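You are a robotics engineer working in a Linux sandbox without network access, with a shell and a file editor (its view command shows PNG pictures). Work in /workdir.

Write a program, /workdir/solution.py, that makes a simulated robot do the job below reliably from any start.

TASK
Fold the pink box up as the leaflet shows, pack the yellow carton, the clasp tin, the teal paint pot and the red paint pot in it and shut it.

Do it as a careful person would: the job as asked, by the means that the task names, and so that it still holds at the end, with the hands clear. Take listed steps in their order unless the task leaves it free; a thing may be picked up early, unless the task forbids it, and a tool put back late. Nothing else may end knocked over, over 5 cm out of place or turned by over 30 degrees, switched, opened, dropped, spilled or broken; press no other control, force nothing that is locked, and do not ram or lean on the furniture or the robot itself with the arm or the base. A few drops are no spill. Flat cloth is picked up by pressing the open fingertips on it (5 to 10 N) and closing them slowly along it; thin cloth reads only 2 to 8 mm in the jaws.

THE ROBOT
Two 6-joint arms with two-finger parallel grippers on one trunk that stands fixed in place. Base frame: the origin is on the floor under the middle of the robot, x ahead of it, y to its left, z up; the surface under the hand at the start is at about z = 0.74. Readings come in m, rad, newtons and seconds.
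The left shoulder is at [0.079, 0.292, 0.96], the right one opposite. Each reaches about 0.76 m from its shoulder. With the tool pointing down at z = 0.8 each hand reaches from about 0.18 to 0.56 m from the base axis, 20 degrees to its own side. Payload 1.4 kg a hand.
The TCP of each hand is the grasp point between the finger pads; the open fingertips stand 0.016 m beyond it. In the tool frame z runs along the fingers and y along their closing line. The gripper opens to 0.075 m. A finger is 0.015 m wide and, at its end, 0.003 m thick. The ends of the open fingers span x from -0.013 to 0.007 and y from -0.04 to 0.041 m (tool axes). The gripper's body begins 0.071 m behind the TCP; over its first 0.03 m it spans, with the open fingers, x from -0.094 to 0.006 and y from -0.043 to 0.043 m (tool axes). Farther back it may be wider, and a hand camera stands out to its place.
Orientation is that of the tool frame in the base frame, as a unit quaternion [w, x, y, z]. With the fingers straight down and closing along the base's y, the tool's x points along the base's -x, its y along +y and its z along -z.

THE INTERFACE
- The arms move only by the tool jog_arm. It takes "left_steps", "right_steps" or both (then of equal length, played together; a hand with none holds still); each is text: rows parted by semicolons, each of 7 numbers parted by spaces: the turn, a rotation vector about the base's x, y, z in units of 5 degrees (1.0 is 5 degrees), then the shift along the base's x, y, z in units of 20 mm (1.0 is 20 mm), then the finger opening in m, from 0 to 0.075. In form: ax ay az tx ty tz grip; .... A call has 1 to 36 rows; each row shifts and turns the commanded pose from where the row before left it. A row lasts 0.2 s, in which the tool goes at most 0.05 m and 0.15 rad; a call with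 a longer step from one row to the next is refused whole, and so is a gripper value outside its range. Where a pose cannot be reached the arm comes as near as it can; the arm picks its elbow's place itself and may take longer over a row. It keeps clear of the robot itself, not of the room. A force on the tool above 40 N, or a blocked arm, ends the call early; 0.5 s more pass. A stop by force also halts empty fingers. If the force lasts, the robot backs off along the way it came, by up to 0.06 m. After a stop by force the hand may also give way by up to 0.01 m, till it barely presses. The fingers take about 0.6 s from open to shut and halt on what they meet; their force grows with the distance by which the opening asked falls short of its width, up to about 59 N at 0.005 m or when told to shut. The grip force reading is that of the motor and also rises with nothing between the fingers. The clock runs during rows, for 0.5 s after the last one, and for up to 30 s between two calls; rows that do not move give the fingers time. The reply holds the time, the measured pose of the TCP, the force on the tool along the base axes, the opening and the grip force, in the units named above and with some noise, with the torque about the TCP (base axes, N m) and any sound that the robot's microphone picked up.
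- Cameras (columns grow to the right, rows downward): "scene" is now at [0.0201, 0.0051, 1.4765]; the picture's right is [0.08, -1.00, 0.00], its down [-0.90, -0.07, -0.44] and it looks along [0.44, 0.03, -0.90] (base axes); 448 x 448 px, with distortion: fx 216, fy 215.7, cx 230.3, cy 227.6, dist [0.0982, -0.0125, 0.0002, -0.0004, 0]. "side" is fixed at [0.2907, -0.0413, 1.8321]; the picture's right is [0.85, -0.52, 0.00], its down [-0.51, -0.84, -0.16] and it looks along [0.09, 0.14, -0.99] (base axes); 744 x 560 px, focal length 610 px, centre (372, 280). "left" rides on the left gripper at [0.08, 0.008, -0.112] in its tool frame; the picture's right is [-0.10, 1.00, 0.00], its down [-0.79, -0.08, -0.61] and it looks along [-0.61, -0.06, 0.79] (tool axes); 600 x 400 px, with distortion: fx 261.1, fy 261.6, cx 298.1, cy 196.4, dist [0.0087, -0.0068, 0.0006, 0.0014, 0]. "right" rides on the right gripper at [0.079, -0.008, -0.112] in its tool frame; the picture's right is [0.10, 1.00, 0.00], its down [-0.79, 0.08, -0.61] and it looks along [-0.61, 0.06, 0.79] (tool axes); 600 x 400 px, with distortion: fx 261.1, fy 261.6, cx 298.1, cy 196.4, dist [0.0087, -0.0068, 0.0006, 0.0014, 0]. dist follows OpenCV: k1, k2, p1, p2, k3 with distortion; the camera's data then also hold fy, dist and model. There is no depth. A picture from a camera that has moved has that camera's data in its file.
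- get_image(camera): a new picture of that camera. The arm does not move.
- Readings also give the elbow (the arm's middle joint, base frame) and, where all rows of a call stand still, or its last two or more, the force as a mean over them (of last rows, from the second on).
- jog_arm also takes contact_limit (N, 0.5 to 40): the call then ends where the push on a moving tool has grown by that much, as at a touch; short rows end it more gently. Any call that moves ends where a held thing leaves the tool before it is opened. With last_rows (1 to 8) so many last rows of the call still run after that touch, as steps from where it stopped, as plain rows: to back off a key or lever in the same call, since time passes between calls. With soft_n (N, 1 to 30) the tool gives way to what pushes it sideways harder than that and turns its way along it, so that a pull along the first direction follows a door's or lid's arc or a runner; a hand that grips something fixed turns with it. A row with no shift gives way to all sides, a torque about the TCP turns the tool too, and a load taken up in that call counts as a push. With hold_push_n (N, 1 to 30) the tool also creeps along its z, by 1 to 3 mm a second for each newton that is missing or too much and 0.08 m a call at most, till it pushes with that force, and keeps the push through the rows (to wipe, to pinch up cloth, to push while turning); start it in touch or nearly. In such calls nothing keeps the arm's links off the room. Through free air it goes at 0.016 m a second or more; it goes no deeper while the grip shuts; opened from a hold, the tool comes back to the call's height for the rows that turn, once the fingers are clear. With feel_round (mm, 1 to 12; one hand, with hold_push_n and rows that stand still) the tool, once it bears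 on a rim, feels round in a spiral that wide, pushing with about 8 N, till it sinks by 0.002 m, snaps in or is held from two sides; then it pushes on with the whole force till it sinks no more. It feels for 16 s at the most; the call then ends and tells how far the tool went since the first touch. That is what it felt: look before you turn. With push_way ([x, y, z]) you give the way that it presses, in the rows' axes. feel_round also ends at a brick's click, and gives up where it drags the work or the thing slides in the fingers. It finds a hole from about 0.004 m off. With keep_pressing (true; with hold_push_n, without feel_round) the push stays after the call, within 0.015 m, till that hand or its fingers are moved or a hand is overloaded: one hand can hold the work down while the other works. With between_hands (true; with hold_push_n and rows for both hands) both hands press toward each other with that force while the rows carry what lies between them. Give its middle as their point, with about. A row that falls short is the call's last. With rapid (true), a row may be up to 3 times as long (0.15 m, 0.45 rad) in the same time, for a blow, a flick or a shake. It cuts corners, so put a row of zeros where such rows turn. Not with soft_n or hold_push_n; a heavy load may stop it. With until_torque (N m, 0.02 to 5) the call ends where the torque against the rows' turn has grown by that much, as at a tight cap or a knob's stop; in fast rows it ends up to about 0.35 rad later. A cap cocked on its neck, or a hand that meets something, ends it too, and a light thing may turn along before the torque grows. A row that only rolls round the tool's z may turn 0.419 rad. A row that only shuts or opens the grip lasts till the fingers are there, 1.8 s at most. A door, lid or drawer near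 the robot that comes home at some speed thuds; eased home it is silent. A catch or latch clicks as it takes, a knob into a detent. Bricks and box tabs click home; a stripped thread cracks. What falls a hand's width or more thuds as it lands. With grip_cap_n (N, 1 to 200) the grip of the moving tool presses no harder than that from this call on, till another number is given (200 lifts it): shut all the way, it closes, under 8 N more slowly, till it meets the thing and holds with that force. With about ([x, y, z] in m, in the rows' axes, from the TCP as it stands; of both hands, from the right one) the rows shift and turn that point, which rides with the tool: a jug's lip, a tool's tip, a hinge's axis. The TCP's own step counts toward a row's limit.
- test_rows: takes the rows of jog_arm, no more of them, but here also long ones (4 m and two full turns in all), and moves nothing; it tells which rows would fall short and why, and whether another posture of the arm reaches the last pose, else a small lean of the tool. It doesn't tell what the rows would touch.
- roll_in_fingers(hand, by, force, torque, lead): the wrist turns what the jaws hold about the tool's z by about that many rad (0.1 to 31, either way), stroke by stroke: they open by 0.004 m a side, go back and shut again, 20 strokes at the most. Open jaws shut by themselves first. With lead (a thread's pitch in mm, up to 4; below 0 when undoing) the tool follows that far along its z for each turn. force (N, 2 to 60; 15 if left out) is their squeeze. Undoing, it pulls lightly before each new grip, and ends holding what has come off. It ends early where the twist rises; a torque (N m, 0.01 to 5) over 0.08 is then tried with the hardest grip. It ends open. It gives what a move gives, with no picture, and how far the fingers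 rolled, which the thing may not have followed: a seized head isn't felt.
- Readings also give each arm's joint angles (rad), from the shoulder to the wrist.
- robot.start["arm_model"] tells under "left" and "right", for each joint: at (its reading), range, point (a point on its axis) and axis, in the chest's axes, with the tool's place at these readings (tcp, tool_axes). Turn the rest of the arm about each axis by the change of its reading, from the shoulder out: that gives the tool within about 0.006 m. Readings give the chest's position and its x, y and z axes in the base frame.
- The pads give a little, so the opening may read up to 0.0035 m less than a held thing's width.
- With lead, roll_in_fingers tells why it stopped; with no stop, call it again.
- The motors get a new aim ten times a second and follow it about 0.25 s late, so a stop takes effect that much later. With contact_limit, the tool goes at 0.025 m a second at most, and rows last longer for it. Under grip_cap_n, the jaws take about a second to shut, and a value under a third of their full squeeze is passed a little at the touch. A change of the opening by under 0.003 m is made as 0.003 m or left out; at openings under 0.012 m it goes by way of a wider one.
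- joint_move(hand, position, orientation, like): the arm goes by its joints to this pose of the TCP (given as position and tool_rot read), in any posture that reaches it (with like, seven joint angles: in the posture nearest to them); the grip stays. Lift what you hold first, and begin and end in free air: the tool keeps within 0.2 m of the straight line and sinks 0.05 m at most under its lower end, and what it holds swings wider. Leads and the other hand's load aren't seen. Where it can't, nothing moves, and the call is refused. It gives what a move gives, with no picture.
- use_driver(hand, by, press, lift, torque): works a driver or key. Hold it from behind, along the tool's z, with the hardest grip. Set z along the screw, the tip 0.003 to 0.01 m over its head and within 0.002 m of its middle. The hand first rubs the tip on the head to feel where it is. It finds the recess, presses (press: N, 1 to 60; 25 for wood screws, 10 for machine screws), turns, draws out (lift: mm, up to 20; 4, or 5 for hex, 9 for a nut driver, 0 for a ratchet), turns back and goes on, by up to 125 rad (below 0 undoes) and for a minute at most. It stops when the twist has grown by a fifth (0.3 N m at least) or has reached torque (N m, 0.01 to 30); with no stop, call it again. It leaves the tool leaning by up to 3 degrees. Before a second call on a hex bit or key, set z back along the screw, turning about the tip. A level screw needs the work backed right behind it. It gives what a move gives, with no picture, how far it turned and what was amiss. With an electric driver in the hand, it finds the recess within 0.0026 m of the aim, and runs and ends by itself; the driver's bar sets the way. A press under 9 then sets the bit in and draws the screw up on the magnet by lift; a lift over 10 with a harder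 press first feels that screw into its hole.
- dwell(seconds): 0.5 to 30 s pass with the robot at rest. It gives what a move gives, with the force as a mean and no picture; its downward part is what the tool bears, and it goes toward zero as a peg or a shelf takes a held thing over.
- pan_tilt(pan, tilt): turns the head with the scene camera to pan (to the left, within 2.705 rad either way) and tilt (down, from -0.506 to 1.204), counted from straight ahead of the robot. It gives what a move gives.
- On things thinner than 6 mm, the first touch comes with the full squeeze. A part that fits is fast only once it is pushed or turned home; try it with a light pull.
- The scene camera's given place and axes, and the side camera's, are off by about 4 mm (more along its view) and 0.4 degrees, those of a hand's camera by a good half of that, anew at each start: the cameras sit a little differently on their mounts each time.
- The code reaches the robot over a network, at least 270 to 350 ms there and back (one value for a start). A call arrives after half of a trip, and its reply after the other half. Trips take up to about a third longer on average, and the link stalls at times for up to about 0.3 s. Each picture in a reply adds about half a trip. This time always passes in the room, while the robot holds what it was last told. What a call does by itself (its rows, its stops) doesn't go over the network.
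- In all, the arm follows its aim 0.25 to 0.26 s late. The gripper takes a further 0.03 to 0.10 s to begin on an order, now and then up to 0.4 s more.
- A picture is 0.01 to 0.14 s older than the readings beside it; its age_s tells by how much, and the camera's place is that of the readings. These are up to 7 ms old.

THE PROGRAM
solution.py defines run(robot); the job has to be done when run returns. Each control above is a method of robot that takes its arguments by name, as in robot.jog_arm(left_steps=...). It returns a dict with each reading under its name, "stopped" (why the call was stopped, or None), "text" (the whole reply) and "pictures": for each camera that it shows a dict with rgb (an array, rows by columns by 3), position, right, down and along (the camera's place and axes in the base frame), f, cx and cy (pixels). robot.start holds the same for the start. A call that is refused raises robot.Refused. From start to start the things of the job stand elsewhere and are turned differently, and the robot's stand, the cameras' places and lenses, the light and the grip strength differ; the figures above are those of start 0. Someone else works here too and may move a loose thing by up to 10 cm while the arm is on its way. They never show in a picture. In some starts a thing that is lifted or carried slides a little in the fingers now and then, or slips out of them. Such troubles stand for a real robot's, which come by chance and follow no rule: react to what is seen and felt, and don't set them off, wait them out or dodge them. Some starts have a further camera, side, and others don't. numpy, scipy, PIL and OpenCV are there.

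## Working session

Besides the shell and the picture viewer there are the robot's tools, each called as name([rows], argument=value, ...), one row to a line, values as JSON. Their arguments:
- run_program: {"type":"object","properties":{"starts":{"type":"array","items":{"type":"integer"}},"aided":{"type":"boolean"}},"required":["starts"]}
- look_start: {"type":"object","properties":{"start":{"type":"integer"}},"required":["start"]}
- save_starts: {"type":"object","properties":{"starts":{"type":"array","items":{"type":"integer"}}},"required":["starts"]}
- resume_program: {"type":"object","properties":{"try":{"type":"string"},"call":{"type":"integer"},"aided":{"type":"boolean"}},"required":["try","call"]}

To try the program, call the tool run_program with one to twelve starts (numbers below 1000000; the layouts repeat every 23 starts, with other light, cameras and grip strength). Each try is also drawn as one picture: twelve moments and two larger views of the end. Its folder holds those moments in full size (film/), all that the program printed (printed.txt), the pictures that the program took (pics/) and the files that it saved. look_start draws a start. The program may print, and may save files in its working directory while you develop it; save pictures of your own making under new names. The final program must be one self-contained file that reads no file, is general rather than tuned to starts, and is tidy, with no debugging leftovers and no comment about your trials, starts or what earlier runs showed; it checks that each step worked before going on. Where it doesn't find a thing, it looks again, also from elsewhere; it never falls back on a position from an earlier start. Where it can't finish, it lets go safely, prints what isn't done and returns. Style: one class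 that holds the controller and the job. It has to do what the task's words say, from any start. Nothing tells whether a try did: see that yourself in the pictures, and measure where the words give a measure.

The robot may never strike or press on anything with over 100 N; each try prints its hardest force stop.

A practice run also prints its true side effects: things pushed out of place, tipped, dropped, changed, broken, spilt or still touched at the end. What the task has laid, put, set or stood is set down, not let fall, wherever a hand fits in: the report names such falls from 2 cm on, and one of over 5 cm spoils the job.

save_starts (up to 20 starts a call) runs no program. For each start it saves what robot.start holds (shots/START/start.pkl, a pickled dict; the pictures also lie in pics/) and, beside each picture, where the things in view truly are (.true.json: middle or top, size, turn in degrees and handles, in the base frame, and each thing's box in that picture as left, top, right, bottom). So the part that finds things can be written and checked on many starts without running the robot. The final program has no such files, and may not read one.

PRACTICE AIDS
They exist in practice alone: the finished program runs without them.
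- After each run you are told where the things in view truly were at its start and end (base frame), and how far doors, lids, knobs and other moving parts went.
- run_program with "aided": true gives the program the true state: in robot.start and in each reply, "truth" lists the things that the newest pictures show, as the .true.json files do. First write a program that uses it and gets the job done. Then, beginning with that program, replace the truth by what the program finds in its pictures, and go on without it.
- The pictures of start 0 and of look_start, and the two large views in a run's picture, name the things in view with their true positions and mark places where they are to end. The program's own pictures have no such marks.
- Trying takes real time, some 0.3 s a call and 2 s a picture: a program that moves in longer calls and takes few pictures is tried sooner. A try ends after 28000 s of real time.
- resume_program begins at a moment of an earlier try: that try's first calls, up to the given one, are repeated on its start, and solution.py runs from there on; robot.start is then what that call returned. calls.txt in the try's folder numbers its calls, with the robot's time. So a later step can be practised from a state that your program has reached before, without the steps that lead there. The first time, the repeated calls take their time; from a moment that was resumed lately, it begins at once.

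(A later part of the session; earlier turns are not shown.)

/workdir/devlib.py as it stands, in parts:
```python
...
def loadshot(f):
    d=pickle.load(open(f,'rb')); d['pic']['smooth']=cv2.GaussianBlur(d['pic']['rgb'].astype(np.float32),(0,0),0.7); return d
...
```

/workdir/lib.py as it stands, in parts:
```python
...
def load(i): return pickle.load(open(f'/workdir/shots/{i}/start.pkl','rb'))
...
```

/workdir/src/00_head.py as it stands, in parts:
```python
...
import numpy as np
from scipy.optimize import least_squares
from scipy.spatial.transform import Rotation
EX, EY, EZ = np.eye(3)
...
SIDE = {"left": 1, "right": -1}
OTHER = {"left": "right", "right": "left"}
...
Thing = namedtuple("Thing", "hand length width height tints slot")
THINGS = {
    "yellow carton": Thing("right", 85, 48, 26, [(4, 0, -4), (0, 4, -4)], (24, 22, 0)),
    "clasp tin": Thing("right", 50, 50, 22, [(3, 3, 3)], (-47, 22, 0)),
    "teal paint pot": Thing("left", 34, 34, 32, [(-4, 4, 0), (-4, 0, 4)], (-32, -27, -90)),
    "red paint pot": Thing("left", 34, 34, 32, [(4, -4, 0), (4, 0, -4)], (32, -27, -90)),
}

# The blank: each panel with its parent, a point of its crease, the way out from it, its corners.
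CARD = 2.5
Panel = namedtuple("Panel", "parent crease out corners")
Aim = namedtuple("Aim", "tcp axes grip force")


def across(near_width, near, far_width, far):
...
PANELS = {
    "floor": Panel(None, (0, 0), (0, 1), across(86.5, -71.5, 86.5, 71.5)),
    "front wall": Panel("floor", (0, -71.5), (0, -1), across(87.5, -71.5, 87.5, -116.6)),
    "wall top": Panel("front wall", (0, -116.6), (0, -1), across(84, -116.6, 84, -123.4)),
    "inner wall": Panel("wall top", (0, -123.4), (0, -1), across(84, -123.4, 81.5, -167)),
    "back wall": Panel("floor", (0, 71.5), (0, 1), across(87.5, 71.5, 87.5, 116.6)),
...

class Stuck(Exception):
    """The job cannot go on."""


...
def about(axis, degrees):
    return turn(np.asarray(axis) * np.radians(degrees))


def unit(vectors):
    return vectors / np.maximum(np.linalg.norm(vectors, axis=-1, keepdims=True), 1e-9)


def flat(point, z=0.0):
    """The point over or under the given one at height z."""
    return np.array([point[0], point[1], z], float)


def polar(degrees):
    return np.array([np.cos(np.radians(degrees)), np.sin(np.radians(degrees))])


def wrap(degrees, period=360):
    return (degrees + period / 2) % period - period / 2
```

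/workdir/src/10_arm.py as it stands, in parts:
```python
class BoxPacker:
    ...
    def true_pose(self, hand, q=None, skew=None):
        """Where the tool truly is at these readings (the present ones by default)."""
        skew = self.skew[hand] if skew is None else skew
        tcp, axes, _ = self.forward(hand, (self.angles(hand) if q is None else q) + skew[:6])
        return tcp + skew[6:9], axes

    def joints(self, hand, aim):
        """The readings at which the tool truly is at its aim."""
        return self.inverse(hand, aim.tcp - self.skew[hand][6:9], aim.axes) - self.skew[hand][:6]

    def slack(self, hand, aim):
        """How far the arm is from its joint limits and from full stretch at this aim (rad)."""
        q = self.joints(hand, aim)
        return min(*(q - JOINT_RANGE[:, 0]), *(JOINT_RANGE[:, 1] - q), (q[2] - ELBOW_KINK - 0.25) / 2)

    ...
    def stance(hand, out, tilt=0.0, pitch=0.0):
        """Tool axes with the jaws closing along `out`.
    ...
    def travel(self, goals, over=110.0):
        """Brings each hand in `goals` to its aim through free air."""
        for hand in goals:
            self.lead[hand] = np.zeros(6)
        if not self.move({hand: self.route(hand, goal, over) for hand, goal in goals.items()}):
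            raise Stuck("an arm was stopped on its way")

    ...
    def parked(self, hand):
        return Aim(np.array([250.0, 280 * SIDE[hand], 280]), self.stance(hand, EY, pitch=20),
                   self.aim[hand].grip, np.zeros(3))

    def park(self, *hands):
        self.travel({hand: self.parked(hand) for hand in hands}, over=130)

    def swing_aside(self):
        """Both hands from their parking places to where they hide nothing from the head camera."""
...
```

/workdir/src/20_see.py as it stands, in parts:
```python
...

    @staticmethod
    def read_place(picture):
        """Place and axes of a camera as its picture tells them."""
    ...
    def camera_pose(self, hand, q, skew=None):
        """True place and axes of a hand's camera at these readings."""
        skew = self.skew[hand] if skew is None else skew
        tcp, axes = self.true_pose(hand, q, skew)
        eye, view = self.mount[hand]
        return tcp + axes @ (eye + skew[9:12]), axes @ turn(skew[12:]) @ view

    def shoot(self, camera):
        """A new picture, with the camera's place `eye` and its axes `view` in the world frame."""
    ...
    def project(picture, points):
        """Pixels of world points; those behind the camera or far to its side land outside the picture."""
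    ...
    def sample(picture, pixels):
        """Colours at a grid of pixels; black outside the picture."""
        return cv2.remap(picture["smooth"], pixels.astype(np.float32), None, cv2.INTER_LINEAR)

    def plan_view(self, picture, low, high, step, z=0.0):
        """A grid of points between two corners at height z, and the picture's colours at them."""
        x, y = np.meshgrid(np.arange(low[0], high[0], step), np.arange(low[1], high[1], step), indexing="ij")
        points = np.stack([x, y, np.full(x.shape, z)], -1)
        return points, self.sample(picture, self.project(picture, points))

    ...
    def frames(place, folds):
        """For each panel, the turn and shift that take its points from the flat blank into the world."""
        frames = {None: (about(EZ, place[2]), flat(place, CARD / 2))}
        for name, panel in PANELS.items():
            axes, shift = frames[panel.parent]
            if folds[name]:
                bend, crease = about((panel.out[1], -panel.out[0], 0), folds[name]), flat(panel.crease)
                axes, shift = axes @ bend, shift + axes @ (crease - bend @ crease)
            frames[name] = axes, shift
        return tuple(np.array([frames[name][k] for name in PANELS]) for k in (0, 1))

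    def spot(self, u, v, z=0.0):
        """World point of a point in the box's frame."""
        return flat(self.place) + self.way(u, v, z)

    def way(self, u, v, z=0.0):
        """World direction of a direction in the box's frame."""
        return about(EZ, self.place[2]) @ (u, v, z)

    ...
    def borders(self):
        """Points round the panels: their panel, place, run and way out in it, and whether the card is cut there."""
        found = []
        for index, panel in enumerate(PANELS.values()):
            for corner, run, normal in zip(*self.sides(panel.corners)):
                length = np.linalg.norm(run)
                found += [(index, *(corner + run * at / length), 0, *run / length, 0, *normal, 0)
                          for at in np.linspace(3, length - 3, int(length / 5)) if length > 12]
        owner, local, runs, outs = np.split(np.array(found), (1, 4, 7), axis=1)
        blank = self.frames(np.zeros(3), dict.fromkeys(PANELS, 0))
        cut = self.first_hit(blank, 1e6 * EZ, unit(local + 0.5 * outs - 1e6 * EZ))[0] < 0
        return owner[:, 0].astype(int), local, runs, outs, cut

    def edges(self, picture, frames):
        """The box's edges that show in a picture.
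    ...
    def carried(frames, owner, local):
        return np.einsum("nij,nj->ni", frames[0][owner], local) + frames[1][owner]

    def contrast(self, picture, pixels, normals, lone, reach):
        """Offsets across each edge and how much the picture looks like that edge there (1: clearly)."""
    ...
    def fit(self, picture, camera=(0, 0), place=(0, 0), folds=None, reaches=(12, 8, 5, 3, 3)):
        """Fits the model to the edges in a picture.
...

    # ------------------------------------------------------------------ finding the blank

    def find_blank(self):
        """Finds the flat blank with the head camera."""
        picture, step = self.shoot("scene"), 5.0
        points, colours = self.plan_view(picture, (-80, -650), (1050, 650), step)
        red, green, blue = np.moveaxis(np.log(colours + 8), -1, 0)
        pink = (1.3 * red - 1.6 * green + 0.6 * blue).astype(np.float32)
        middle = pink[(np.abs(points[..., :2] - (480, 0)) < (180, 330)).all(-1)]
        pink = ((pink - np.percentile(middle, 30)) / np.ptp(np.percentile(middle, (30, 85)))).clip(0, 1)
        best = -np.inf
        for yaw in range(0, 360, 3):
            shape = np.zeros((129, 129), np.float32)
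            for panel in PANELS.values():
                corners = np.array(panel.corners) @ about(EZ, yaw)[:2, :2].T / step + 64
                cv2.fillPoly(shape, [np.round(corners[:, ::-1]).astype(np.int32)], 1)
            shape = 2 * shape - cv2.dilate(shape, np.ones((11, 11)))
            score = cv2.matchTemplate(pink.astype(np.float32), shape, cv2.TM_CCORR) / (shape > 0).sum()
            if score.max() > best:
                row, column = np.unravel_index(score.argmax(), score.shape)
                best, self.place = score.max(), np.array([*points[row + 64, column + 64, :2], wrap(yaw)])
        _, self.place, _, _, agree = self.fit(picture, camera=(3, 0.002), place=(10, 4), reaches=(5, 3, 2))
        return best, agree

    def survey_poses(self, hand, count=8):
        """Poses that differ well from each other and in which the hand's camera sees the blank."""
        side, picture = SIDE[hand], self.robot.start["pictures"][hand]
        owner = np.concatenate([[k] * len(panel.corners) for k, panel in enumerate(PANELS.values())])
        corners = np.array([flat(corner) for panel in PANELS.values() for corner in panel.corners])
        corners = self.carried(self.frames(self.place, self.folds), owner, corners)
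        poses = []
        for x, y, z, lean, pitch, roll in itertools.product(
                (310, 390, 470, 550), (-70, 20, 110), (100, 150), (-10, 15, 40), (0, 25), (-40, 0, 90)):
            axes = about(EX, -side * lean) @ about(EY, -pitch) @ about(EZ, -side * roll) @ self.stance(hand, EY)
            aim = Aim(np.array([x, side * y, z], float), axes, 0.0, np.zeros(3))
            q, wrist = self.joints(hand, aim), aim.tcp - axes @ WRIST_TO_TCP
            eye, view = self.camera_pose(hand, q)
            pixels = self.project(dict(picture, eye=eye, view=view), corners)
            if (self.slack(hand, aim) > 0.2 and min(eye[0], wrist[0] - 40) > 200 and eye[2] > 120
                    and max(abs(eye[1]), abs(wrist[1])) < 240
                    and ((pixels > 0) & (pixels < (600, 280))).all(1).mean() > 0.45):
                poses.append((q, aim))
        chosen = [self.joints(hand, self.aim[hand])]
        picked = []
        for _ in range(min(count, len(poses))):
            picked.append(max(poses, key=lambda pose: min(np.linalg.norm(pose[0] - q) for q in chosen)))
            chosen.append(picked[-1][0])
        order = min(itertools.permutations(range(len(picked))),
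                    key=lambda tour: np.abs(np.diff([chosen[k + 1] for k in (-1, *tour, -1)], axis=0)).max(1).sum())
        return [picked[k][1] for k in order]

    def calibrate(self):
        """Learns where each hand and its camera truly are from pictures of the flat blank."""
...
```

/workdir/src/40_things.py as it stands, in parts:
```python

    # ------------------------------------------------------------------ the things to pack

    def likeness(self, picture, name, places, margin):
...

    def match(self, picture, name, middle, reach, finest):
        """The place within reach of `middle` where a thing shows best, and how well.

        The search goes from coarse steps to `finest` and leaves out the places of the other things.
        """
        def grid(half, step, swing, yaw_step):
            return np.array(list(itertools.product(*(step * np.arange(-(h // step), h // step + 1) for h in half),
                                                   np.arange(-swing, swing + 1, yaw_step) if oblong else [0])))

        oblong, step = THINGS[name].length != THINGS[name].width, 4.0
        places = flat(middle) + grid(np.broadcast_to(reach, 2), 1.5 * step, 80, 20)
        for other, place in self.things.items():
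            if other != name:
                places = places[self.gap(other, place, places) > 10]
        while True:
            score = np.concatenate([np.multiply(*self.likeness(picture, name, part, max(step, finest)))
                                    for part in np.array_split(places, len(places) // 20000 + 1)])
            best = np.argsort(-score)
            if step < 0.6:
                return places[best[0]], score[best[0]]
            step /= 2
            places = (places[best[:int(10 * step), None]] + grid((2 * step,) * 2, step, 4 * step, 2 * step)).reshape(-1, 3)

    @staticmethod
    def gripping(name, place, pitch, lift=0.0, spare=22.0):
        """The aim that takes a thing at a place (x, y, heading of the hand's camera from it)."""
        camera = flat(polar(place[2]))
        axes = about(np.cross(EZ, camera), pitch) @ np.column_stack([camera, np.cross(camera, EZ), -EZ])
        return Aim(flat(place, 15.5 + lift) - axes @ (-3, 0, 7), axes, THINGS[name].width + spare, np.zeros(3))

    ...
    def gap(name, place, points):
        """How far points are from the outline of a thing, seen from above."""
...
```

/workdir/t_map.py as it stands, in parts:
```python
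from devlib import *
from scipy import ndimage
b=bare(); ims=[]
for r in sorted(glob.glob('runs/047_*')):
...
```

View /workdir/v/m.png

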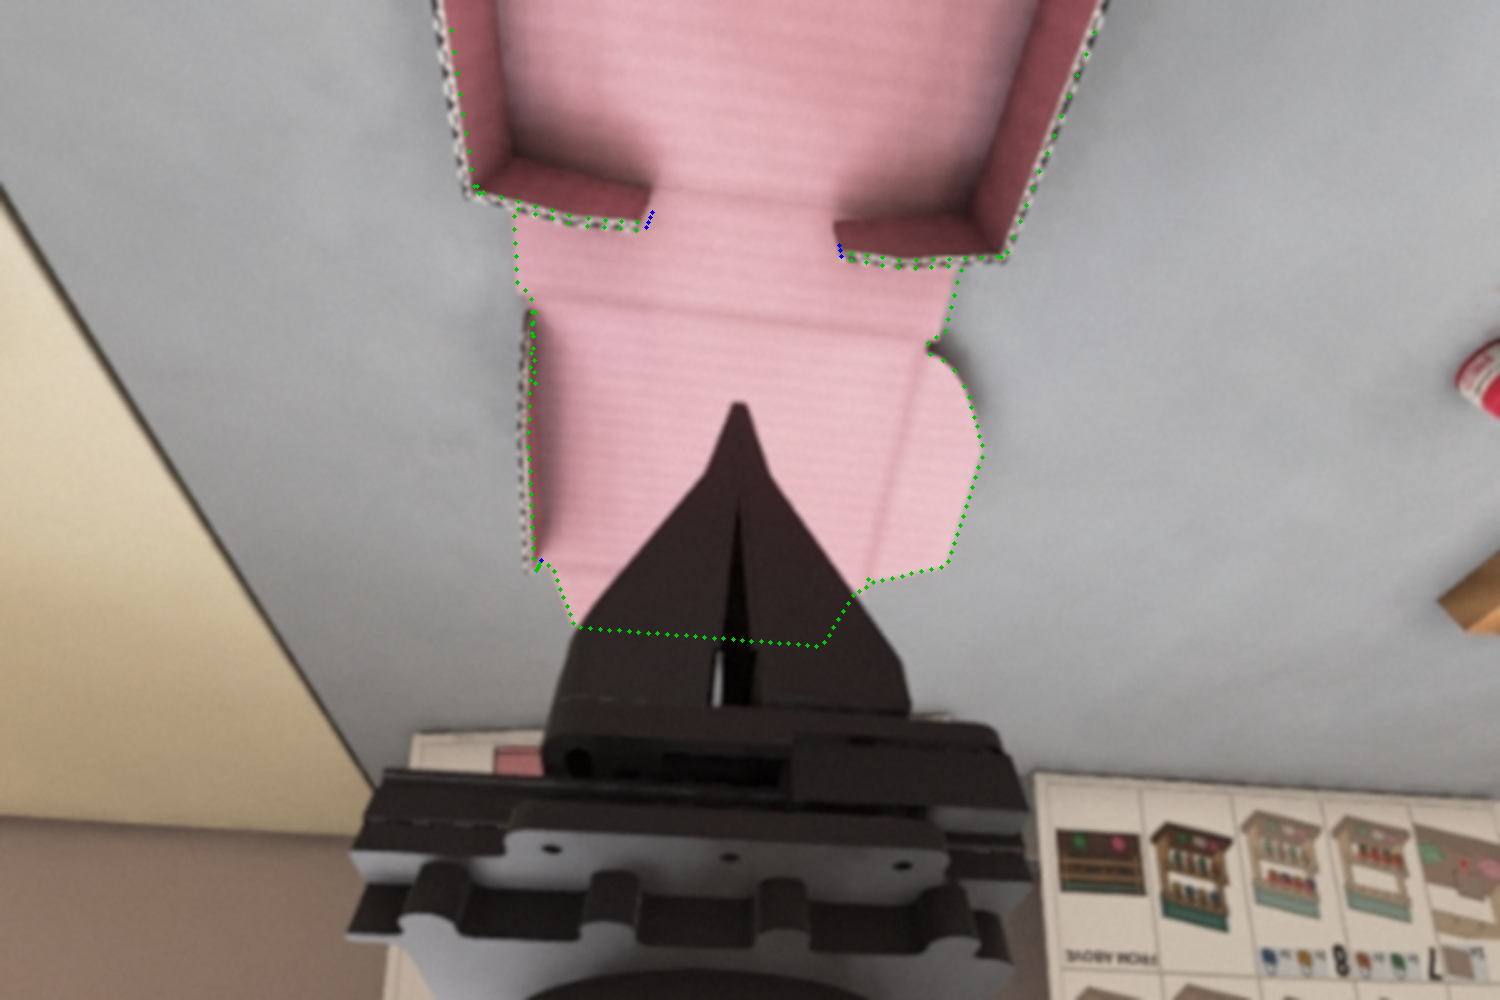

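```bash
cd /workdir && cp -r src old/src_v1 && python - <<'EOF'
import re
p='src/00_head.py'; s=open(p).read()
s=s.replace("from scipy.optimize","from scipy import ndimage\nfrom scipy.optimize")
a=s.index('THINGS = {'); b=s.index('# The blank: each')
s=s[:a]+'''THINGS = {
    "yellow carton": Thing("right", 85, 48, 26, [(3, 3, -3)], (28, 20, 0)),
    "clasp tin": Thing("right", 50, 50, 22, [(3, 3, 3)], (-46, 20, 0)),
    "teal paint pot": Thing("left", 34, 34, 32, [(-4, 4, 0), (-2, -6, 8)], (-32, -28, -90)),
    "red paint pot": Thing("left", 34, 34, 32, [(4, -4, 0), (4, 0, -4)], (32, -28, -90)),
}
PACKING_PITCHES = (16, 24, 32)
ALL_PITCHES = (-8, 0, 8, 16, 24, 32, 41, 50)

# The map of the table.
CELL, MAP_LOW, MAP_HIGH = 4.0, (150, -620), (860, 620)

'''+s[b:]
s=s.replace('''

class Stuck(''','''
SIDES_UP = {f"{hand} {name}": angle for hand in SIDE for name, angle in (("side", 90), ("front ear", 90), ("back ear", 81))}
TRAY = {**SIDES_UP, "front wall": 90, "wall top": 81, "inner wall": 99}

# Where the box stands for each part of the work (x, y from the lane, turn), how far it is folded when
# it gets there, and the room that the hands need beside it (from and to in u, from and to in v).
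Station = namedtuple("Station", "place folds room")
STATIONS = {
    "sides": Station((372, 0, -90), {}, (-215, 215, -5, 90)),
    "front": Station((402, 0, -45), SIDES_UP, (-60, 25, -250, 0)),
    "wings": Station((350, 0, -90), TRAY, (-220, 220, 180, 270)),
    "lid": Station((400, 60, -180), TRAY, (-80, 5, 0, 390)),
}
PIVOT = 60.0


class Stuck(''')
s=s.replace("        self.things = {}\n","        self.things, self.packed = {}, []\n        self.table = self.lane = None\n")
open(p,'w').write(s)

p='src/20_see.py'; s=open(p).read()
a=s.index('    def find_blank(self):'); b=s.index('    def survey_poses')
s=s[:a]+'''    def overview(self):
        """A picture from the head with both arms out of its way."""
        self.park(*SIDE)
        self.swing_aside()
        self.reading = self.robot.pan_tilt(pan=0.0, tilt=1.0)
        picture = self.shoot("scene")
        self.park(*SIDE)
        return picture

    def panels(self, place, folds):
        """The corners of each panel in the world."""
        return [np.array([flat(corner) for corner in panel.corners]) @ axes.T + shift
                for panel, axes, shift in zip(PANELS.values(), *self.frames(place, folds))]

    @staticmethod
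    def paint(shape, outlines):
        """A mask with these outlines (rows, columns) filled."""
        mask = np.zeros(shape, np.uint8)
        for outline in outlines:
            cv2.fillPoly(mask, [np.round(outline[:, 1::-1]).astype(np.int32)], 1)
        return mask

    def find_box(self, picture):
        """Finds the box, folded as far as it is, in a picture from the head."""
        step, eye = 5.0, picture["eye"]
        points, colours = self.plan_view(picture, (-80, -650), (1050, 650), step)
        pink = np.log(colours + 8) @ (1.3, -1.6, 0.6)
        middle = pink[(np.abs(points[..., :2] - (480, 0)) < (180, 330)).all(-1)]
        pink = ((pink - np.percentile(middle, 30)) / np.ptp(np.percentile(middle, (30, 88)))).clip(0, 1)
        best, guess = -np.inf, flat(self.place)
        for yaw in range(0, 360, 3):
            shadows = [eye + (corners - eye) * eye[2] / (eye[2] - corners[:, 2:])
                       for corners in self.panels((*guess[:2], yaw), self.folds)]
            shape = self.paint((129, 129), [(shadow - guess) / step + 64 for shadow in shadows]).astype(np.float32)
            shape = 2 * shape - cv2.dilate(shape, np.ones((11, 11)))
            score = cv2.matchTemplate(pink.astype(np.float32), shape, cv2.TM_CCORR) / (shape > 0).sum()
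            if score.max() > best:
                row, column = np.unravel_index(score.argmax(), score.shape)
                best, self.place = score.max(), np.array([*points[row + 64, column + 64, :2], wrap(yaw)])
        self.place = self.fit(picture, camera=(3, 0.002), place=(10, 4), reaches=(5, 3, 2))[1]
        return best > 0.5

'''+s[b:]
s=s.replace('''        owner = np.concatenate([[k] * len(panel.corners) for k, panel in enumerate(PANELS.values())])
        corners = np.array([flat(corner) for panel in PANELS.values() for corner in panel.corners])
        corners = self.carried(self.frames(self.place, self.folds), owner, corners)
''','''        corners = np.concatenate(self.panels(self.place, self.folds))
''')
s=s.replace('''            if folds[name]:
                bend, crease = about((panel.out[1], -panel.out[0], 0), folds[name])''','''            if folds.get(name):
                bend, crease = about((panel.out[1], -panel.out[0], 0), folds[name])''')
s=s.replace("self.frames(np.zeros(3), dict.fromkeys(PANELS, 0))","self.frames(np.zeros(3), {})")
s=s.replace('''    # ------------------------------------------------------------------ finding the blank
''','''    def support(self, picture, folds):
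        """How many more of the model's edge points show in a picture than fail to, and the share that do."""
        _, _, pixels, normals, lone = self.edges(picture, self.frames(self.place, folds))
        if not len(pixels):
            return 0.0, 0.0
        _, strength, in_view = self.contrast(picture, pixels, normals, lone, 2)
        shown = strength.max(1).clip(0, 1.5)[in_view & lone] / 1.5
        return (shown - 0.4).sum(), shown.sum() / max(len(shown), 40)

    def measure(self, picture, names):
        """Updates the box's place and the named folds from a picture; tells whether the model fits it."""
        for reaches in (20, 12, 8, 5, 3), (5, 3):
            self.place = self.fit(picture, place=(8, 3), reaches=reaches)[1]
            for name in names:
                self.folds[name] = max(range(-4, 125, 4), key=lambda angle: (
                    self.support(picture, {**self.folds, name: angle})[0] - abs(angle - self.folds[name]) / 100))
        _, self.place, self.folds, _, _ = self.fit(picture, place=(4, 2), folds=dict.fromkeys(names, 4), reaches=(4, 3))
        self.share = self.support(picture, self.folds)[1]
        return self.share > 0.55

    def viewpoint(self, hand, point):
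        """An aim from which the hand's camera sees a point of the table from above, clear of the fingers."""
        for pitch in range(-10, 41, 5):
            axes = self.stance(hand, EY, pitch=pitch)
            eye = flat(point, 270) - EX * 270 * np.tan(np.radians(pitch + 19))
            aim = Aim(eye - axes @ self.mount[hand][0], axes, 0.0, np.zeros(3))
            if self.slack(hand, aim) > 0.1:
                break
        return aim._replace(tcp=np.maximum(aim.tcp, (250, -np.inf, 130)))

    def look(self, hand, u, v, *names):
        """Looks at the box from over one of its points, and updates its place and the named folds."""
        self.park(OTHER[hand])
        for _ in range(2):
            place, folds = self.place.copy(), dict(self.folds)
            self.travel({hand: self.viewpoint(hand, self.spot(u, v))}, over=125)
            if self.measure(self.shoot(hand), names):
                return
            self.place, self.folds = place, folds
            self.find_box(self.overview())
        raise Stuck("the box does not look as it should")

    # ------------------------------------------------------------------ finding the blank
''')
open(p,'w').write(s)

p='src/10_arm.py'; s=open(p).read()
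s=s.replace('''        self.travel({hand: self.parked(hand) for hand in hands}, over=130)
''','''        goals = {hand: self.parked(hand) for hand in hands
                 if np.linalg.norm(self.aim[hand].tcp - self.parked(hand).tcp) > 20}
        if goals:
            self.travel(goals, over=130)
''')
open(p,'w').write(s)

p='src/40_things.py'; s=open(p).read()
s=s.replace('''    def match(self, picture, name, middle, reach, finest):''','''    def match(self, picture, name, middle, reach, finest, allowed=None):''')
s=s.replace('''        for other, place in self.things.items():
            if other != name:
                places = places[self.gap(other, place, places) > 10]
''','''        if allowed is not None:
            places = places[self.read_map(allowed, places)]
        for other, place in self.things.items():
            if other != name:
                places = places[self.gap(other, place, places) > 10]
''')
s=s.replace('''        while True:
            score =''','''        while len(places):
            score =''')
s=s.replace('''step, 4 * step, 2 * step)).reshape(-1, 3)
''','''step, 4 * step, 2 * step)).reshape(-1, 3)
        return None, 0.0
''')
s=s.replace('''    # ------------------------------------------------------------------ the things to pack
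''','''    # ------------------------------------------------------------------ the table

    @staticmethod
    def read_map(cells, points):
        index = np.round((points[..., :2] - MAP_LOW) / CELL).astype(int).clip(0, np.array(cells.shape) - 1)
        return cells[index[..., 0], index[..., 1]]

    @staticmethod
    def distance(mask):
        """For each cell of the map, how far it is from a mask."""
        return CELL * ndimage.distance_transform_edt(~mask)

    @staticmethod
    def cells():
        return np.stack(np.meshgrid(*map(np.arange, MAP_LOW, MAP_HIGH, (CELL, CELL)), indexing="ij"), -1)

    def covered(self, outlines):
        """The cells of the map that lie under these outlines."""
        return self.paint(self.cells().shape[:2], [(outline[:, :2] - MAP_LOW) / CELL for outline in outlines]) > 0

    def bare_table(self, picture):
        """The cells that are table with nothing on it but the blank and the things found so far."""
        _, colours = self.plan_view(picture, MAP_LOW, MAP_HIGH, CELL)
        logs = cv2.GaussianBlur(np.log(colours + 8), (0, 0), 0.8)
        bare = ((np.hypot(*np.gradient(logs, axis=(0, 1))).max(-1) < 0.025)
                & (logs.mean(-1) > np.median(logs[50:120].mean(-1)) - 0.55))
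        bare |= self.distance(self.covered(self.panels(self.place, self.folds))) < 18
        for name, place in self.things.items():
            bare |= self.gap(name, place, self.cells()) < 34
        labels = ndimage.label(ndimage.binary_opening(bare, iterations=2))[0]
        return (labels > 0) & (np.bincount(labels.ravel())[labels] > 2500)

    def bridged(self, mask, gap):
        """A mask with its narrow gaps filled."""
        return self.distance(self.distance(mask) > gap / 2) > gap / 2

    # ------------------------------------------------------------------ the things to pack
''')
s=s.replace('''    @staticmethod
    def gripping(''','''    def find_things(self, picture):
        """Finds the things that are not packed yet in a picture from the head; tells whether all showed."""
        allowed = self.bridged(self.bare_table(picture) if self.table is None else self.table, 110)
        self.things = {name: self.things[name] for name in self.packed}
        for _ in range(len(THINGS) - len(self.packed)):
            found = {name: self.match(picture, name, (470, 0), (290, 520), 4.0, allowed)
                     for name in THINGS if name not in self.things}
            name = max(found, key=lambda name: found[name][1])
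            self.scores = {**getattr(self, "scores", {}), name: found[name][1]}
            if found[name][1] < 0.3:
                return False
            self.things[name] = found[name][0]
        return True

    @staticmethod
    def gripping(''')
s=s.replace("flat(place, 15.5 + lift)","flat(place, max(15.5, THINGS[name].height - 11) + lift)")
open(p,'w').write(s)
EOF
cat > t_match.py <<'EOF'
from devlib import *
ims=[]
for r in sorted(glob.glob('runs/047_*')):
    b=bare(); b.table=None; b.packed=[]
    d=loadshot(sorted(glob.glob(r+'/shot_*.pkl'))[0]); o=r[-2:]; t0=time.time()
    b.place=np.array([400,0,0.]); ok=b.find_box(d['pic']); ok2=b.find_things(d['pic']); o+=' %d %d'%(ok,ok2)
    for k in b.things:
        p=b.things[k]; t=d['T'][k]; e=p[:2]-np.array(t['centre'][:2])*1e3
        o+=' | %s %3.0f %3.0f %3.0f  %.2f'%(k[:3],*e,wrap(p[2]-t['yaw'],180) if 'carton' in k else 0,b.scores[k])
    print(o,'%.1fs'%(time.time()-t0))
    b.table=b.bridged(b.bare_table(d['pic']),36)
    pickle.dump((b.place,b.things,b.table,d['T']),open('v/map%s.pkl'%r[-2:],'wb'))
    im=b.plan_view(d['pic'],MAP_LOW,MAP_HIGH,CELL)[1].clip(0,255).astype(np.uint8); im[~b.table]=im[~b.table]*(1,.4,.4)
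    ims.append(np.ascontiguousarray(im[::-1,::-1]))
Image.fromarray(np.vstack([np.hstack(ims[i:i+4]) for i in range(0,12,4)])).save('v/m.png')
EOF
python t_match.py
```

```text
23 1 1 | yel   2  -1   1  0.75 | red   2   0   0  0.75 | cla   1  -0   0  0.68 | tea   1  -2   0  0.49 3.8s
25 1 1 | yel   6  -1  -1  0.79 | cla   4  -0   0  0.75 | red   8  -0   0  0.73 | tea   0  -2   0  0.33 3.9s
26 1 1 | red   6   4   0  0.70 | cla   6  -0   0  0.60 | yel   6  -2   2  0.60 | tea   5   2   0  0.46 7.9s
27 1 1 | tea   2   2   0  0.76 | yel   2   0  -1  0.74 | red -143 600   0  0.70 | cla   1   0   0  0.68 6.3s
29 1 1 | red  -6   0   0  0.69 | cla  -8   0   0  0.67 | yel  -6   0   1  0.49 | tea  -8  -1   0  0.39 7.9s
33 1 1 | yel   4   2   0  0.76 | red   3  12   0  0.75 | tea  -1   8   0  0.74 | cla   6   2   0  0.73 4.3s
35 1 1 | yel   1 -10   1  0.71 | cla   2  -8   0  0.70 | red  -2  -4   0  0.69 | tea  -6  -4   0  0.63 4.6s
38 1 1 | red   8   1   0  0.69 | cla   8  -3   0  0.64 | tea   6   0   0  0.60 | yel   8  -4   1  0.56 10.0s
39 1 1 | yel   4   2   1  0.81 | red   2   6   0  0.77 | cla   4   4   0  0.73 | tea  -0   4   0  0.64 4.1s
41 1 1 | red   0   8   0  0.72 | cla  -2   4   0  0.72 | yel   0   4  -1  0.59 | tea   0   6   0  0.48 7.2s
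43 1 1 | yel  -4   0  -1  0.75 | cla  -6   0   0  0.71 | red  -2   2   0  0.69 | tea  -2   1   0  0.41 3.7s
44 1 1 | red   6   1   0  0.74 | cla   8  -2   0  0.73 | tea   4  -2   0  0.56 | yel -408 -162  21  0.31 9.6s
```

View /workdir/v/m.png

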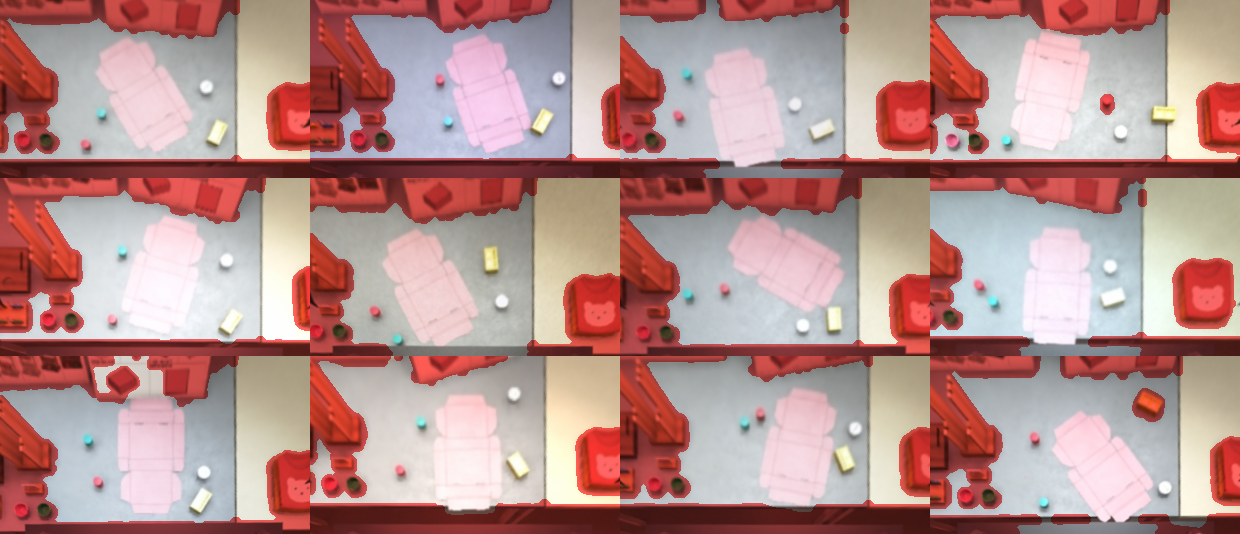

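```bash
cd /workdir && cat > t_col.py <<'EOF'
from devlib import *
np.set_printoptions(precision=2,suppress=True,linewidth=220)
b=bare()
def col(pic,c,h,r):
    ring=polar(np.arange(0,360,20)).T
    f=lambda rr,z:np.log(b.sample(pic,b.project(pic,np.c_[c+ring*rr,np.full(18,z)][None]))+8)[0]
    return np.median(f(r-5,h),0)-np.median(f(r+32,0),0)
for r in sorted(glob.glob('runs/047_*')):
    d=loadshot(sorted(glob.glob(r+'/shot_*.pkl'))[0]); T=loadshot(sorted(glob.glob(r+'/shot_*.pkl'))[-1])['T']; o=r[-2:]
    b.place=np.array([400,0,0.]); b.find_box(d['pic']); off=b.place[:2]-np.array(d['T']['pink box']['centre'][:2])*1e3
    for k,h,rr in [('teal paint pot',32,14),('green clay dish',22,26),('red paint pot',32,14),('pink clay dish',22,26),('yellow carton',26,24),('clasp tin',22,22)]:
        t=d['T'].get(k) or T.get(k)
        o+=' %s'%k[:3]+(' '.join('%5.2f'%x for x in col(d['pic'],np.array(t['centre'][:2])*1e3+off,h,rr)) if t else ' '*17)
    print(o)
EOF
python t_col.py
```

```text
23 tea-0.37  0.11  0.11 gre-0.80 -0.22 -0.64 red 0.16 -0.48 -0.36 pin 0.10 -0.41 -0.20 yel 0.29  0.27  0.17 cla 0.27  0.25  0.25
25 tea-0.29  0.15  0.12 gre-0.78 -0.19 -0.62 red 0.24 -0.40 -0.31 pin 0.14 -0.45 -0.23 yel 0.33  0.31  0.04 cla 0.41  0.38  0.30
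26 tea-0.57  0.02  0.00 gre-0.90 -0.37 -0.76 red 0.14 -0.57 -0.43 pin-0.06 -0.55 -0.38 yel 0.23  0.20  0.15 cla 0.19  0.16  0.14
27 tea-0.58  0.13  0.12 gre-0.90 -0.29 -0.73 red 0.15 -0.16 -0.11 pin 0.08 -0.50 -0.29 yel 0.23  0.21 -0.08 cla 0.15  0.14  0.14
29 tea-0.39  0.06  0.05 gre-0.79 -0.22 -0.62 red 0.09 -0.32 -0.25 pin-0.00 -0.44 -0.26 yel 0.13  0.11  0.07 cla 0.17  0.15  0.14
33 tea-0.49  0.15  0.15 gre-0.93 -0.34 -0.78 red 0.20 -0.59 -0.44 pin-0.00 -0.63 -0.43 yel 0.35  0.31  0.02 cla 0.29  0.29  0.33
35 tea-0.62  0.09  0.07 gre-0.74 -0.19 -0.58 red 0.15 -0.43 -0.35 pin 0.07 -0.51 -0.30 yel 0.30  0.26  0.13 cla 0.23  0.20  0.17
38 tea-0.58  0.09  0.06 gre-0.88 -0.35 -0.72 red 0.16 -0.59 -0.45 pin-0.00 -0.54 -0.35 yel 0.24  0.16  0.12 cla 0.23  0.16  0.13
39 tea-0.53  0.10  0.07 gre-0.86 -0.18 -0.64 red 0.21 -0.43 -0.32 pin 0.11 -0.51 -0.28 yel 0.30  0.26  0.17 cla 0.30  0.25  0.21
41 tea-0.39  0.10  0.08 gre-0.88 -0.31 -0.72 red 0.07 -0.45 -0.35 pin 0.02 -0.52 -0.32 yel 0.18  0.23  0.22 cla 0.32  0.35  0.36
43 tea-0.38  0.08  0.07 gre-0.86 -0.32 -0.72 red 0.13 -0.36 -0.29 pin 0.02 -0.55 -0.33 yel 0.25  0.26  0.09 cla 0.30  0.30  0.31
44 tea-0.43  0.15  0.12 gre-0.88 -0.29 -0.72 red 0.21 -0.48 -0.36 pin 0.11 -0.49 -0.29 yel 0.35  0.24 -0.22 cla 0.29  0.26  0.23
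```

```bash
cd /workdir && python - <<'EOF'
p='src/00_head.py'; s=open(p).read()
s=s.replace("[(-4, 4, 0), (-2, -6, 8)]","[(-4, 4, 0), (-3, 0, 6)]").replace("[(4, -4, 0), (4, 0, -4)]","[(4, -4, 0), (6, 10, -16)]")
open(p,'w').write(s)
p='src/40_things.py'; s=open(p).read()
s=s.replace("finest, allowed=None):","finest, odds=None):")
s=s.replace('''        if allowed is not None:
            places = places[self.read_map(allowed, places)]
''','''        if odds is not None:
            places = places[self.read_map(odds, places) > 0.4]
''')
s=s.replace('''            best = np.argsort(-score)
''','''            if odds is not None:
                score *= self.read_map(odds, places)
            best = np.argsort(-score)
''')
s=s.replace('''        allowed = self.bridged(self.bare_table(picture) if self.table is None else self.table, 110)
        self.things = {name: self.things[name] for name in self.packed}
''','''        self.things = {name: self.things[name] for name in self.packed}
        bare = self.bare_table(picture) if self.table is None else self.table
        odds = (ndimage.uniform_filter(bare.astype(float), 50, mode="nearest") / 0.6).clip(0, 1)
''').replace("4.0, allowed)","4.0, odds)")
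open(p,'w').write(s)
EOF
python t_match.py; cat > t_hov2.py <<'EOF'
from devlib import *
np.set_printoptions(precision=1,suppress=True,linewidth=220)
rng=np.random.default_rng(1)
for r in sorted(glob.glob('runs/047_*')):
    b=bare(); fs=[f for f in sorted(glob.glob(r+'/shot_*.pkl')) if int(f[-7:-4])>40]; o=r[-2:]
    for f in fs:
        d=loadshot(f); h=d['cam']; tcp=d['aim'][h].tcp
        k=min(THINGS,key=lambda k:np.linalg.norm(np.array(d['T'][k]['centre'][:2])*1e3-tcp[:2])); t=d['T'][k]; c=np.array(t['centre'][:2])*1e3
        if tcp[2]>85: continue
        p,sc=b.match(d['pic'],k,c+rng.normal(0,10,2),60,1.3)
        o+=' |%s%3.0f%3.0f%s %.2f'%(k[0],*(p[:2]-c),'%3.0f'%wrap(p[2]-t['yaw'],180) if 'carton' in k else '',sc)
    print(o)
EOF
time python t_hov2.py
```

```text
23 1 1 | red   2   0   0  0.74 | cla   1  -0   0  0.68 | tea   2  -0   0  0.67 | yel   4  -1   1  0.67 10.7s
25 1 1 | yel   6  -1  -1  0.79 | cla   4  -0   0  0.75 | red   8  -0   0  0.73 | tea   7  -2   0  0.71 4.7s
26 1 1 | red   6   4   0  0.70 | tea   6   4   0  0.61 | cla   6  -0   0  0.60 | yel   6  -2   2  0.60 10.7s
27 1 1 | tea   2   2   0  0.76 | yel   2   0  -1  0.74 | cla   1   0   0  0.68 | red   2   1   0  0.58 6.8s
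29 1 1 | cla  -8   0   0  0.67 | tea  -6  -0   0  0.66 | red  -6   0   0  0.66 | yel  -6   0   1  0.46 9.9s
33 1 1 | yel   4   2   0  0.76 | red   3  12   0  0.75 | tea  -0   9   0  0.74 | cla   6   2   0  0.73 4.8s
35 1 1 | yel   1 -10   1  0.71 | cla   2  -8   0  0.70 | red  -2  -4   0  0.69 | tea  -4  -2   0  0.68 4.8s
38 1 1 | tea   8   2   0  0.69 | red   8   1   0  0.69 | cla   8  -3   0  0.64 | yel   8  -4   1  0.56 10.7s
39 1 1 | red   2   6   0  0.77 | cla   4   4   0  0.73 | yel   4   2   1  0.73 | tea   2   7   0  0.72 8.8s
41 1 1 | red  -0   7   0  0.72 | cla  -2   4   0  0.72 | tea   1   6   0  0.67 | yel   0   4  -1  0.59 10.1s
43 1 1 | yel  -4   0  -1  0.75 | cla  -4   0   0  0.71 | red  -2   2   0  0.69 | tea  -1   2   0  0.65 4.2s
44 1 1 | yel  11  -0   0  0.78 | tea   4  -2   0  0.75 | red   6   1   0  0.74 | cla   8  -2   0  0.73 4.5s
23 |y -1  1  0 0.74 |y -1  0  0 0.74 |c  1 -2 0.71 |c  0 -2 0.70 |t -0 -0 0.75 |t -0 -0 0.73 |r  0  3 0.79 |r -0  2 0.78
25 |y  4 -4  0 0.79 |y  5 -3  0 0.79 |c  5 -4 0.71 |c  5 -5 0.71 |t  5  1 0.76 |t  5  0 0.74 |r  5  0 0.80 |r  7  1 0.81
26 |y  0 -2  1 0.80 |y  0 -2  1 0.79 |c -3 -2 0.59 |c -3 -1 0.55 |t -2  3 0.75 |t -4  2 0.26 |r -2  2 0.81 |r -2  3 0.81
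27 |y -4 -4  0 0.79 |y -4 -4  0 0.78 |c -5 -1 0.60 |c -5 -1 0.47 |t -5  1 0.69 |t -4  3 0.24 |r -1  1 0.81 |r -2 -0 0.80
29 |y-11 -0  0 0.60 |y-12  1  0 0.69 |c -9 -1 0.57 |c -9 -1 0.63 |t -8  1 0.67 |t -9  1 0.33 |r-10  2 0.78 |r-10  2 0.69
33 |y -4  3  0 0.80 |y -4  4  0 0.80 |c -6  3 0.67 |c -6  2 0.57 |r -9  5 0.79 |r -9  4 0.77
35 |y -8 -4  2 0.74 |y -7 -4  2 0.75 |c-68 42 0.13 |c-72 39 0.18 |t-10 -0 0.74 |t-10 -3 0.25 |r -8 -0 0.79 |r -8 -1 0.81
38 |y  4 -3  1 0.81 |y  5 -4  0 0.82 |c  1 -4 0.66 |c  1 -1 0.65 |t -1  1 0.76 |t -1  0 0.63 |r -1  1 0.80 |r -1 -0 0.78
39 |y -2  3  1 0.77 |y -2  3  1 0.77 |c -1 -0 0.63 |c -1  1 0.59 |t -4  5 0.68 |t -6  5 0.29 |r -3  5 0.79 |r -3  5 0.81
41 |y -2 -1  0 0.77 |y -2 -0  0 0.75 |c -2 -1 0.57 |c -1 -0 0.63 |t -1  2 0.68 |t -2  3 0.41 |r -2  4 0.78 |r -1  2 0.80
43 |y -6 -2  1 0.76 |y -6 -1  1 0.75 |c -6 -2 0.72 |c -6 -2 0.72 |t -7  1 0.75 |t -8  3 0.70 |r -7  2 0.81 |r -8  3 0.80
44 |y  3 -6 -1 0.61 |y  3 -4  0 0.74 |c  1 -1 0.65 |c  0 -1 0.61 |t  3  2 0.76 |t  3  1 0.74 |r  4  1 0.79 |r  4 -0 0.80
real	0m5.075s
user	0m4.698s
sys	0m0.537s
```

```bash
cd /workdir && sed -i 's/\[(-4, 4, 0), (-3, 0, 6)\]/[(-4, 4, 0), (-4, -2, 6)]/' src/00_head.py && cat > t_cal.py <<'EOF'
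from devlib import *
import re
np.set_printoptions(precision=1,suppress=True,linewidth=220)
def load_state(r):
    fs=sorted(glob.glob(r+'/shot_*.pkl')); d=loadshot([f for f in fs if int(f[-7:-4])>40][0])
    for f in glob.glob('states/[78]?_*.pkl'):
        st=pickle.load(open(f,'rb'))
        if np.allclose(st['d']['place'],d['place']): return st
class Off(Dev):
    def travel(s,*a,**k): pass
    def park(s,*a): pass
    def survey_poses(s,h): return [None]*sum(d['cam']==h for d in s.shots)
    def shoot(s,h):
        d=s.shots.pop(0); p=d['pic']; s.q=p['q']; p['eye'],p['view']=s.camera_pose(h,p['q']); return p
    def angles(s,h): return s.q
def recal(r):
    st=load_state(r); b=Off.__new__(Off); b.__dict__.update(st['d']); b.rims=b.borders(); b.things={}; b.skew={h:np.zeros(15) for h in SIDE}
    sh=[loadshot(f) for f in sorted(glob.glob(r+'/shot_*.pkl'))]; n=1+sum(1 for f in glob.glob(r+'/shot_*.pkl') if int(f[-7:-4])<40)-1
    b.place=np.array([400,0,0.]); b.find_box(sh[0]['pic']); b.shots=sh[1:n]; b.sights=b.calibrate(); return b,sh[n:],sh[0]['T']
if __name__=='__main__':
  A=[];L=[]
  for r in sorted(glob.glob('runs/047_*')):
    b,sh,T=recal(r); old=load_state(r)['d']; g=b.place[:2]-np.array(T['pink box']['centre'][:2])*1e3; o=r[-2:]+' %d g%s'%(len(b.sights),g)
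    for i in range(1,len(sh)-1,3):
        d,e=sh[i],sh[i+1]; h=d['cam']; aim=d['aim'][h]; p=d['pic']; p['eye'],p['view']=b.camera_pose(h,p['q'])
        k=min(THINGS,key=lambda k:np.linalg.norm(np.array(d['T'][k]['centre'][:2])*1e3-aim.tcp[:2])); c=np.array(d['T'][k]['centre'][:2])*1e3; c2=np.array(e['T'][k]['centre'][:2])*1e3
        pl,sc=b.match(p,k,c,20,1.3)
        low=aim._replace(tcp=aim.tcp-40*EZ); sk=b.skew; b.skew=old['skew']; q=b.joints(h,low); b.skew=sk; tcp=b.true_pose(h,q)[0]
        y=aim.axes[:2,1]; cam=unit(aim.axes[:2,0])
        lat=(tcp[:2]-(pl[:2]+c2-c))@y
        o+=' |%s %4.1f lat %4.1f %.2f'%(k[0],(pl[:2]-c-g)@cam,lat,sc); A.append((pl[:2]-c-g)@cam); L.append(lat)
    print(o)
  print(np.median(A),np.std(np.clip(A,-8,8)),np.median(L),np.std(np.clip(L,-8,8)))
EOF
time python t_cal.py
```

```text
23 16 g[ 2.4 -0.3] |y  2.5 lat  0.7 0.75 |c  1.6 lat  0.8 0.71 |t  1.2 lat  0.3 0.77 |r  2.9 lat -1.0 0.79
25 16 g[ 5.9 -1.2] |y  0.2 lat -0.4 0.80 |c  0.0 lat  1.0 0.71 |t -0.3 lat -0.1 0.77 |r -0.8 lat  0.4 0.82
26 16 g[-0.3  0.3] |y  0.2 lat  1.3 0.80 |c  2.1 lat -0.5 0.60 |t  0.7 lat  0.9 0.78 |r  1.2 lat -1.3 0.80
27 16 g[-1.7  0.6] |y  2.2 lat -1.3 0.81 |c  1.2 lat  0.2 0.62 |t  1.9 lat -3.1 0.76 |r  0.0 lat  1.6 0.81
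29 13 g[-6.9 -0.3] |y  3.0 lat -1.3 0.74 |c  1.1 lat -0.9 0.66 |t  0.2 lat  0.6 0.77 |r  2.4 lat -0.4 0.69
33 15 g[-4.3  3.7] |y -1.4 lat  0.6 0.81 |c  1.4 lat -1.7 0.67 |r  4.2 lat  0.1 0.76
35 16 g[-6.4 -2.5] |y  1.2 lat -0.0 0.77 |c -11.3 lat -10.2 0.10 |t  1.5 lat -0.3 0.79 |r  1.6 lat -1.1 0.82
38 16 g[ 3.4 -0.6] |y  1.5 lat  0.3 0.83 |c  1.8 lat -1.3 0.68 |t  2.9 lat  0.2 0.78 |r  3.2 lat  2.0 0.78
39 16 g[0.5 3. ] |y  2.6 lat -0.3 0.77 |c  2.5 lat -2.1 0.61 |t  4.1 lat  1.3 0.76 |r  4.3 lat -0.3 0.81
41 16 g[-0.3  1.4] |y  2.2 lat  1.3 0.77 |c  1.0 lat  2.0 0.66 |t  0.1 lat -0.2 0.77 |r  1.3 lat -1.2 0.80
43 16 g[-5.   1.7] |y  1.4 lat  0.0 0.76 |c  0.2 lat  0.1 0.72 |t  0.6 lat -0.1 0.77 |r -0.8 lat  0.5 0.82
44 16 g[ 4.4 -1. ] |y -0.3 lat -3.2 0.76 |c  2.7 lat  0.6 0.59 |t -0.0 lat  0.4 0.77 |r  0.0 lat  0.7 0.80
1.3493357738658425 1.8936092581538846 0.01786209460931063 1.6062201840928452
real	1m16.653s
user	1m16.337s
sys	0m0.351s
```

```bash
cd /workdir && cat > t_fp.py <<'EOF'
from devlib import *
rng=np.random.default_rng(1)
class B(Dev):
    def likeness(s,*a):
        e,t=super().likeness(*a); return e,np.ones_like(t)
R={k:([],[]) for k in THINGS}
for r in sorted(glob.glob('runs/047_*')):
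    b=bare(); b.__class__=B; fs=[f for f in sorted(glob.glob(r+'/shot_*.pkl')) if int(f[-7:-4])>40]
    for f in fs:
        d=loadshot(f); h=d['cam']; tcp=d['aim'][h].tcp
        b.things={k:np.array([*np.array(d['T'][k]['centre'][:2])*1e3,d['T'][k]['yaw']]) for k in THINGS}
        k=min(THINGS,key=lambda k:np.linalg.norm(b.things[k][:2]-tcp[:2])); c=b.things[k]
        p,sc=b.match(d['pic'],k,c,60,1.3); R[k][0].append(sc if np.linalg.norm(p[:2]-c[:2])<15 else -sc)
        b.things['x']=c; THINGS['x']=THINGS[k]._replace(width=THINGS[k].width*2,length=THINGS[k].length*2)
        p,sc=b.match(d['pic'],k,c,100,1.3); R[k][1].append(sc); del THINGS['x']
np.set_printoptions(precision=2)
for k,(a,c) in R.items(): print(k,np.sort(a)[:8],np.sort(c)[-12:])
EOF
python t_fp.py
```

```text
yellow carton [-0.54  0.62  0.63  0.7   0.74  0.74  0.74  0.74] [0.47 0.47 0.47 0.48 0.49 0.49 0.49 0.5  0.5  0.56 0.61 0.63]
clasp tin [0.61 0.63 0.63 0.64 0.65 0.65 0.65 0.65] [0.41 0.42 0.42 0.42 0.43 0.43 0.43 0.43 0.44 0.44 0.45 0.46]
teal paint pot [0.72 0.73 0.73 0.74 0.75 0.75 0.75 0.75] [0.47 0.48 0.48 0.48 0.5  0.5  0.51 0.51 0.52 0.52 0.53 0.54]
red paint pot [0.76 0.76 0.77 0.78 0.78 0.78 0.78 0.78] [0.46 0.47 0.49 0.49 0.5  0.5  0.52 0.53 0.53 0.54 0.56 0.56]
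```

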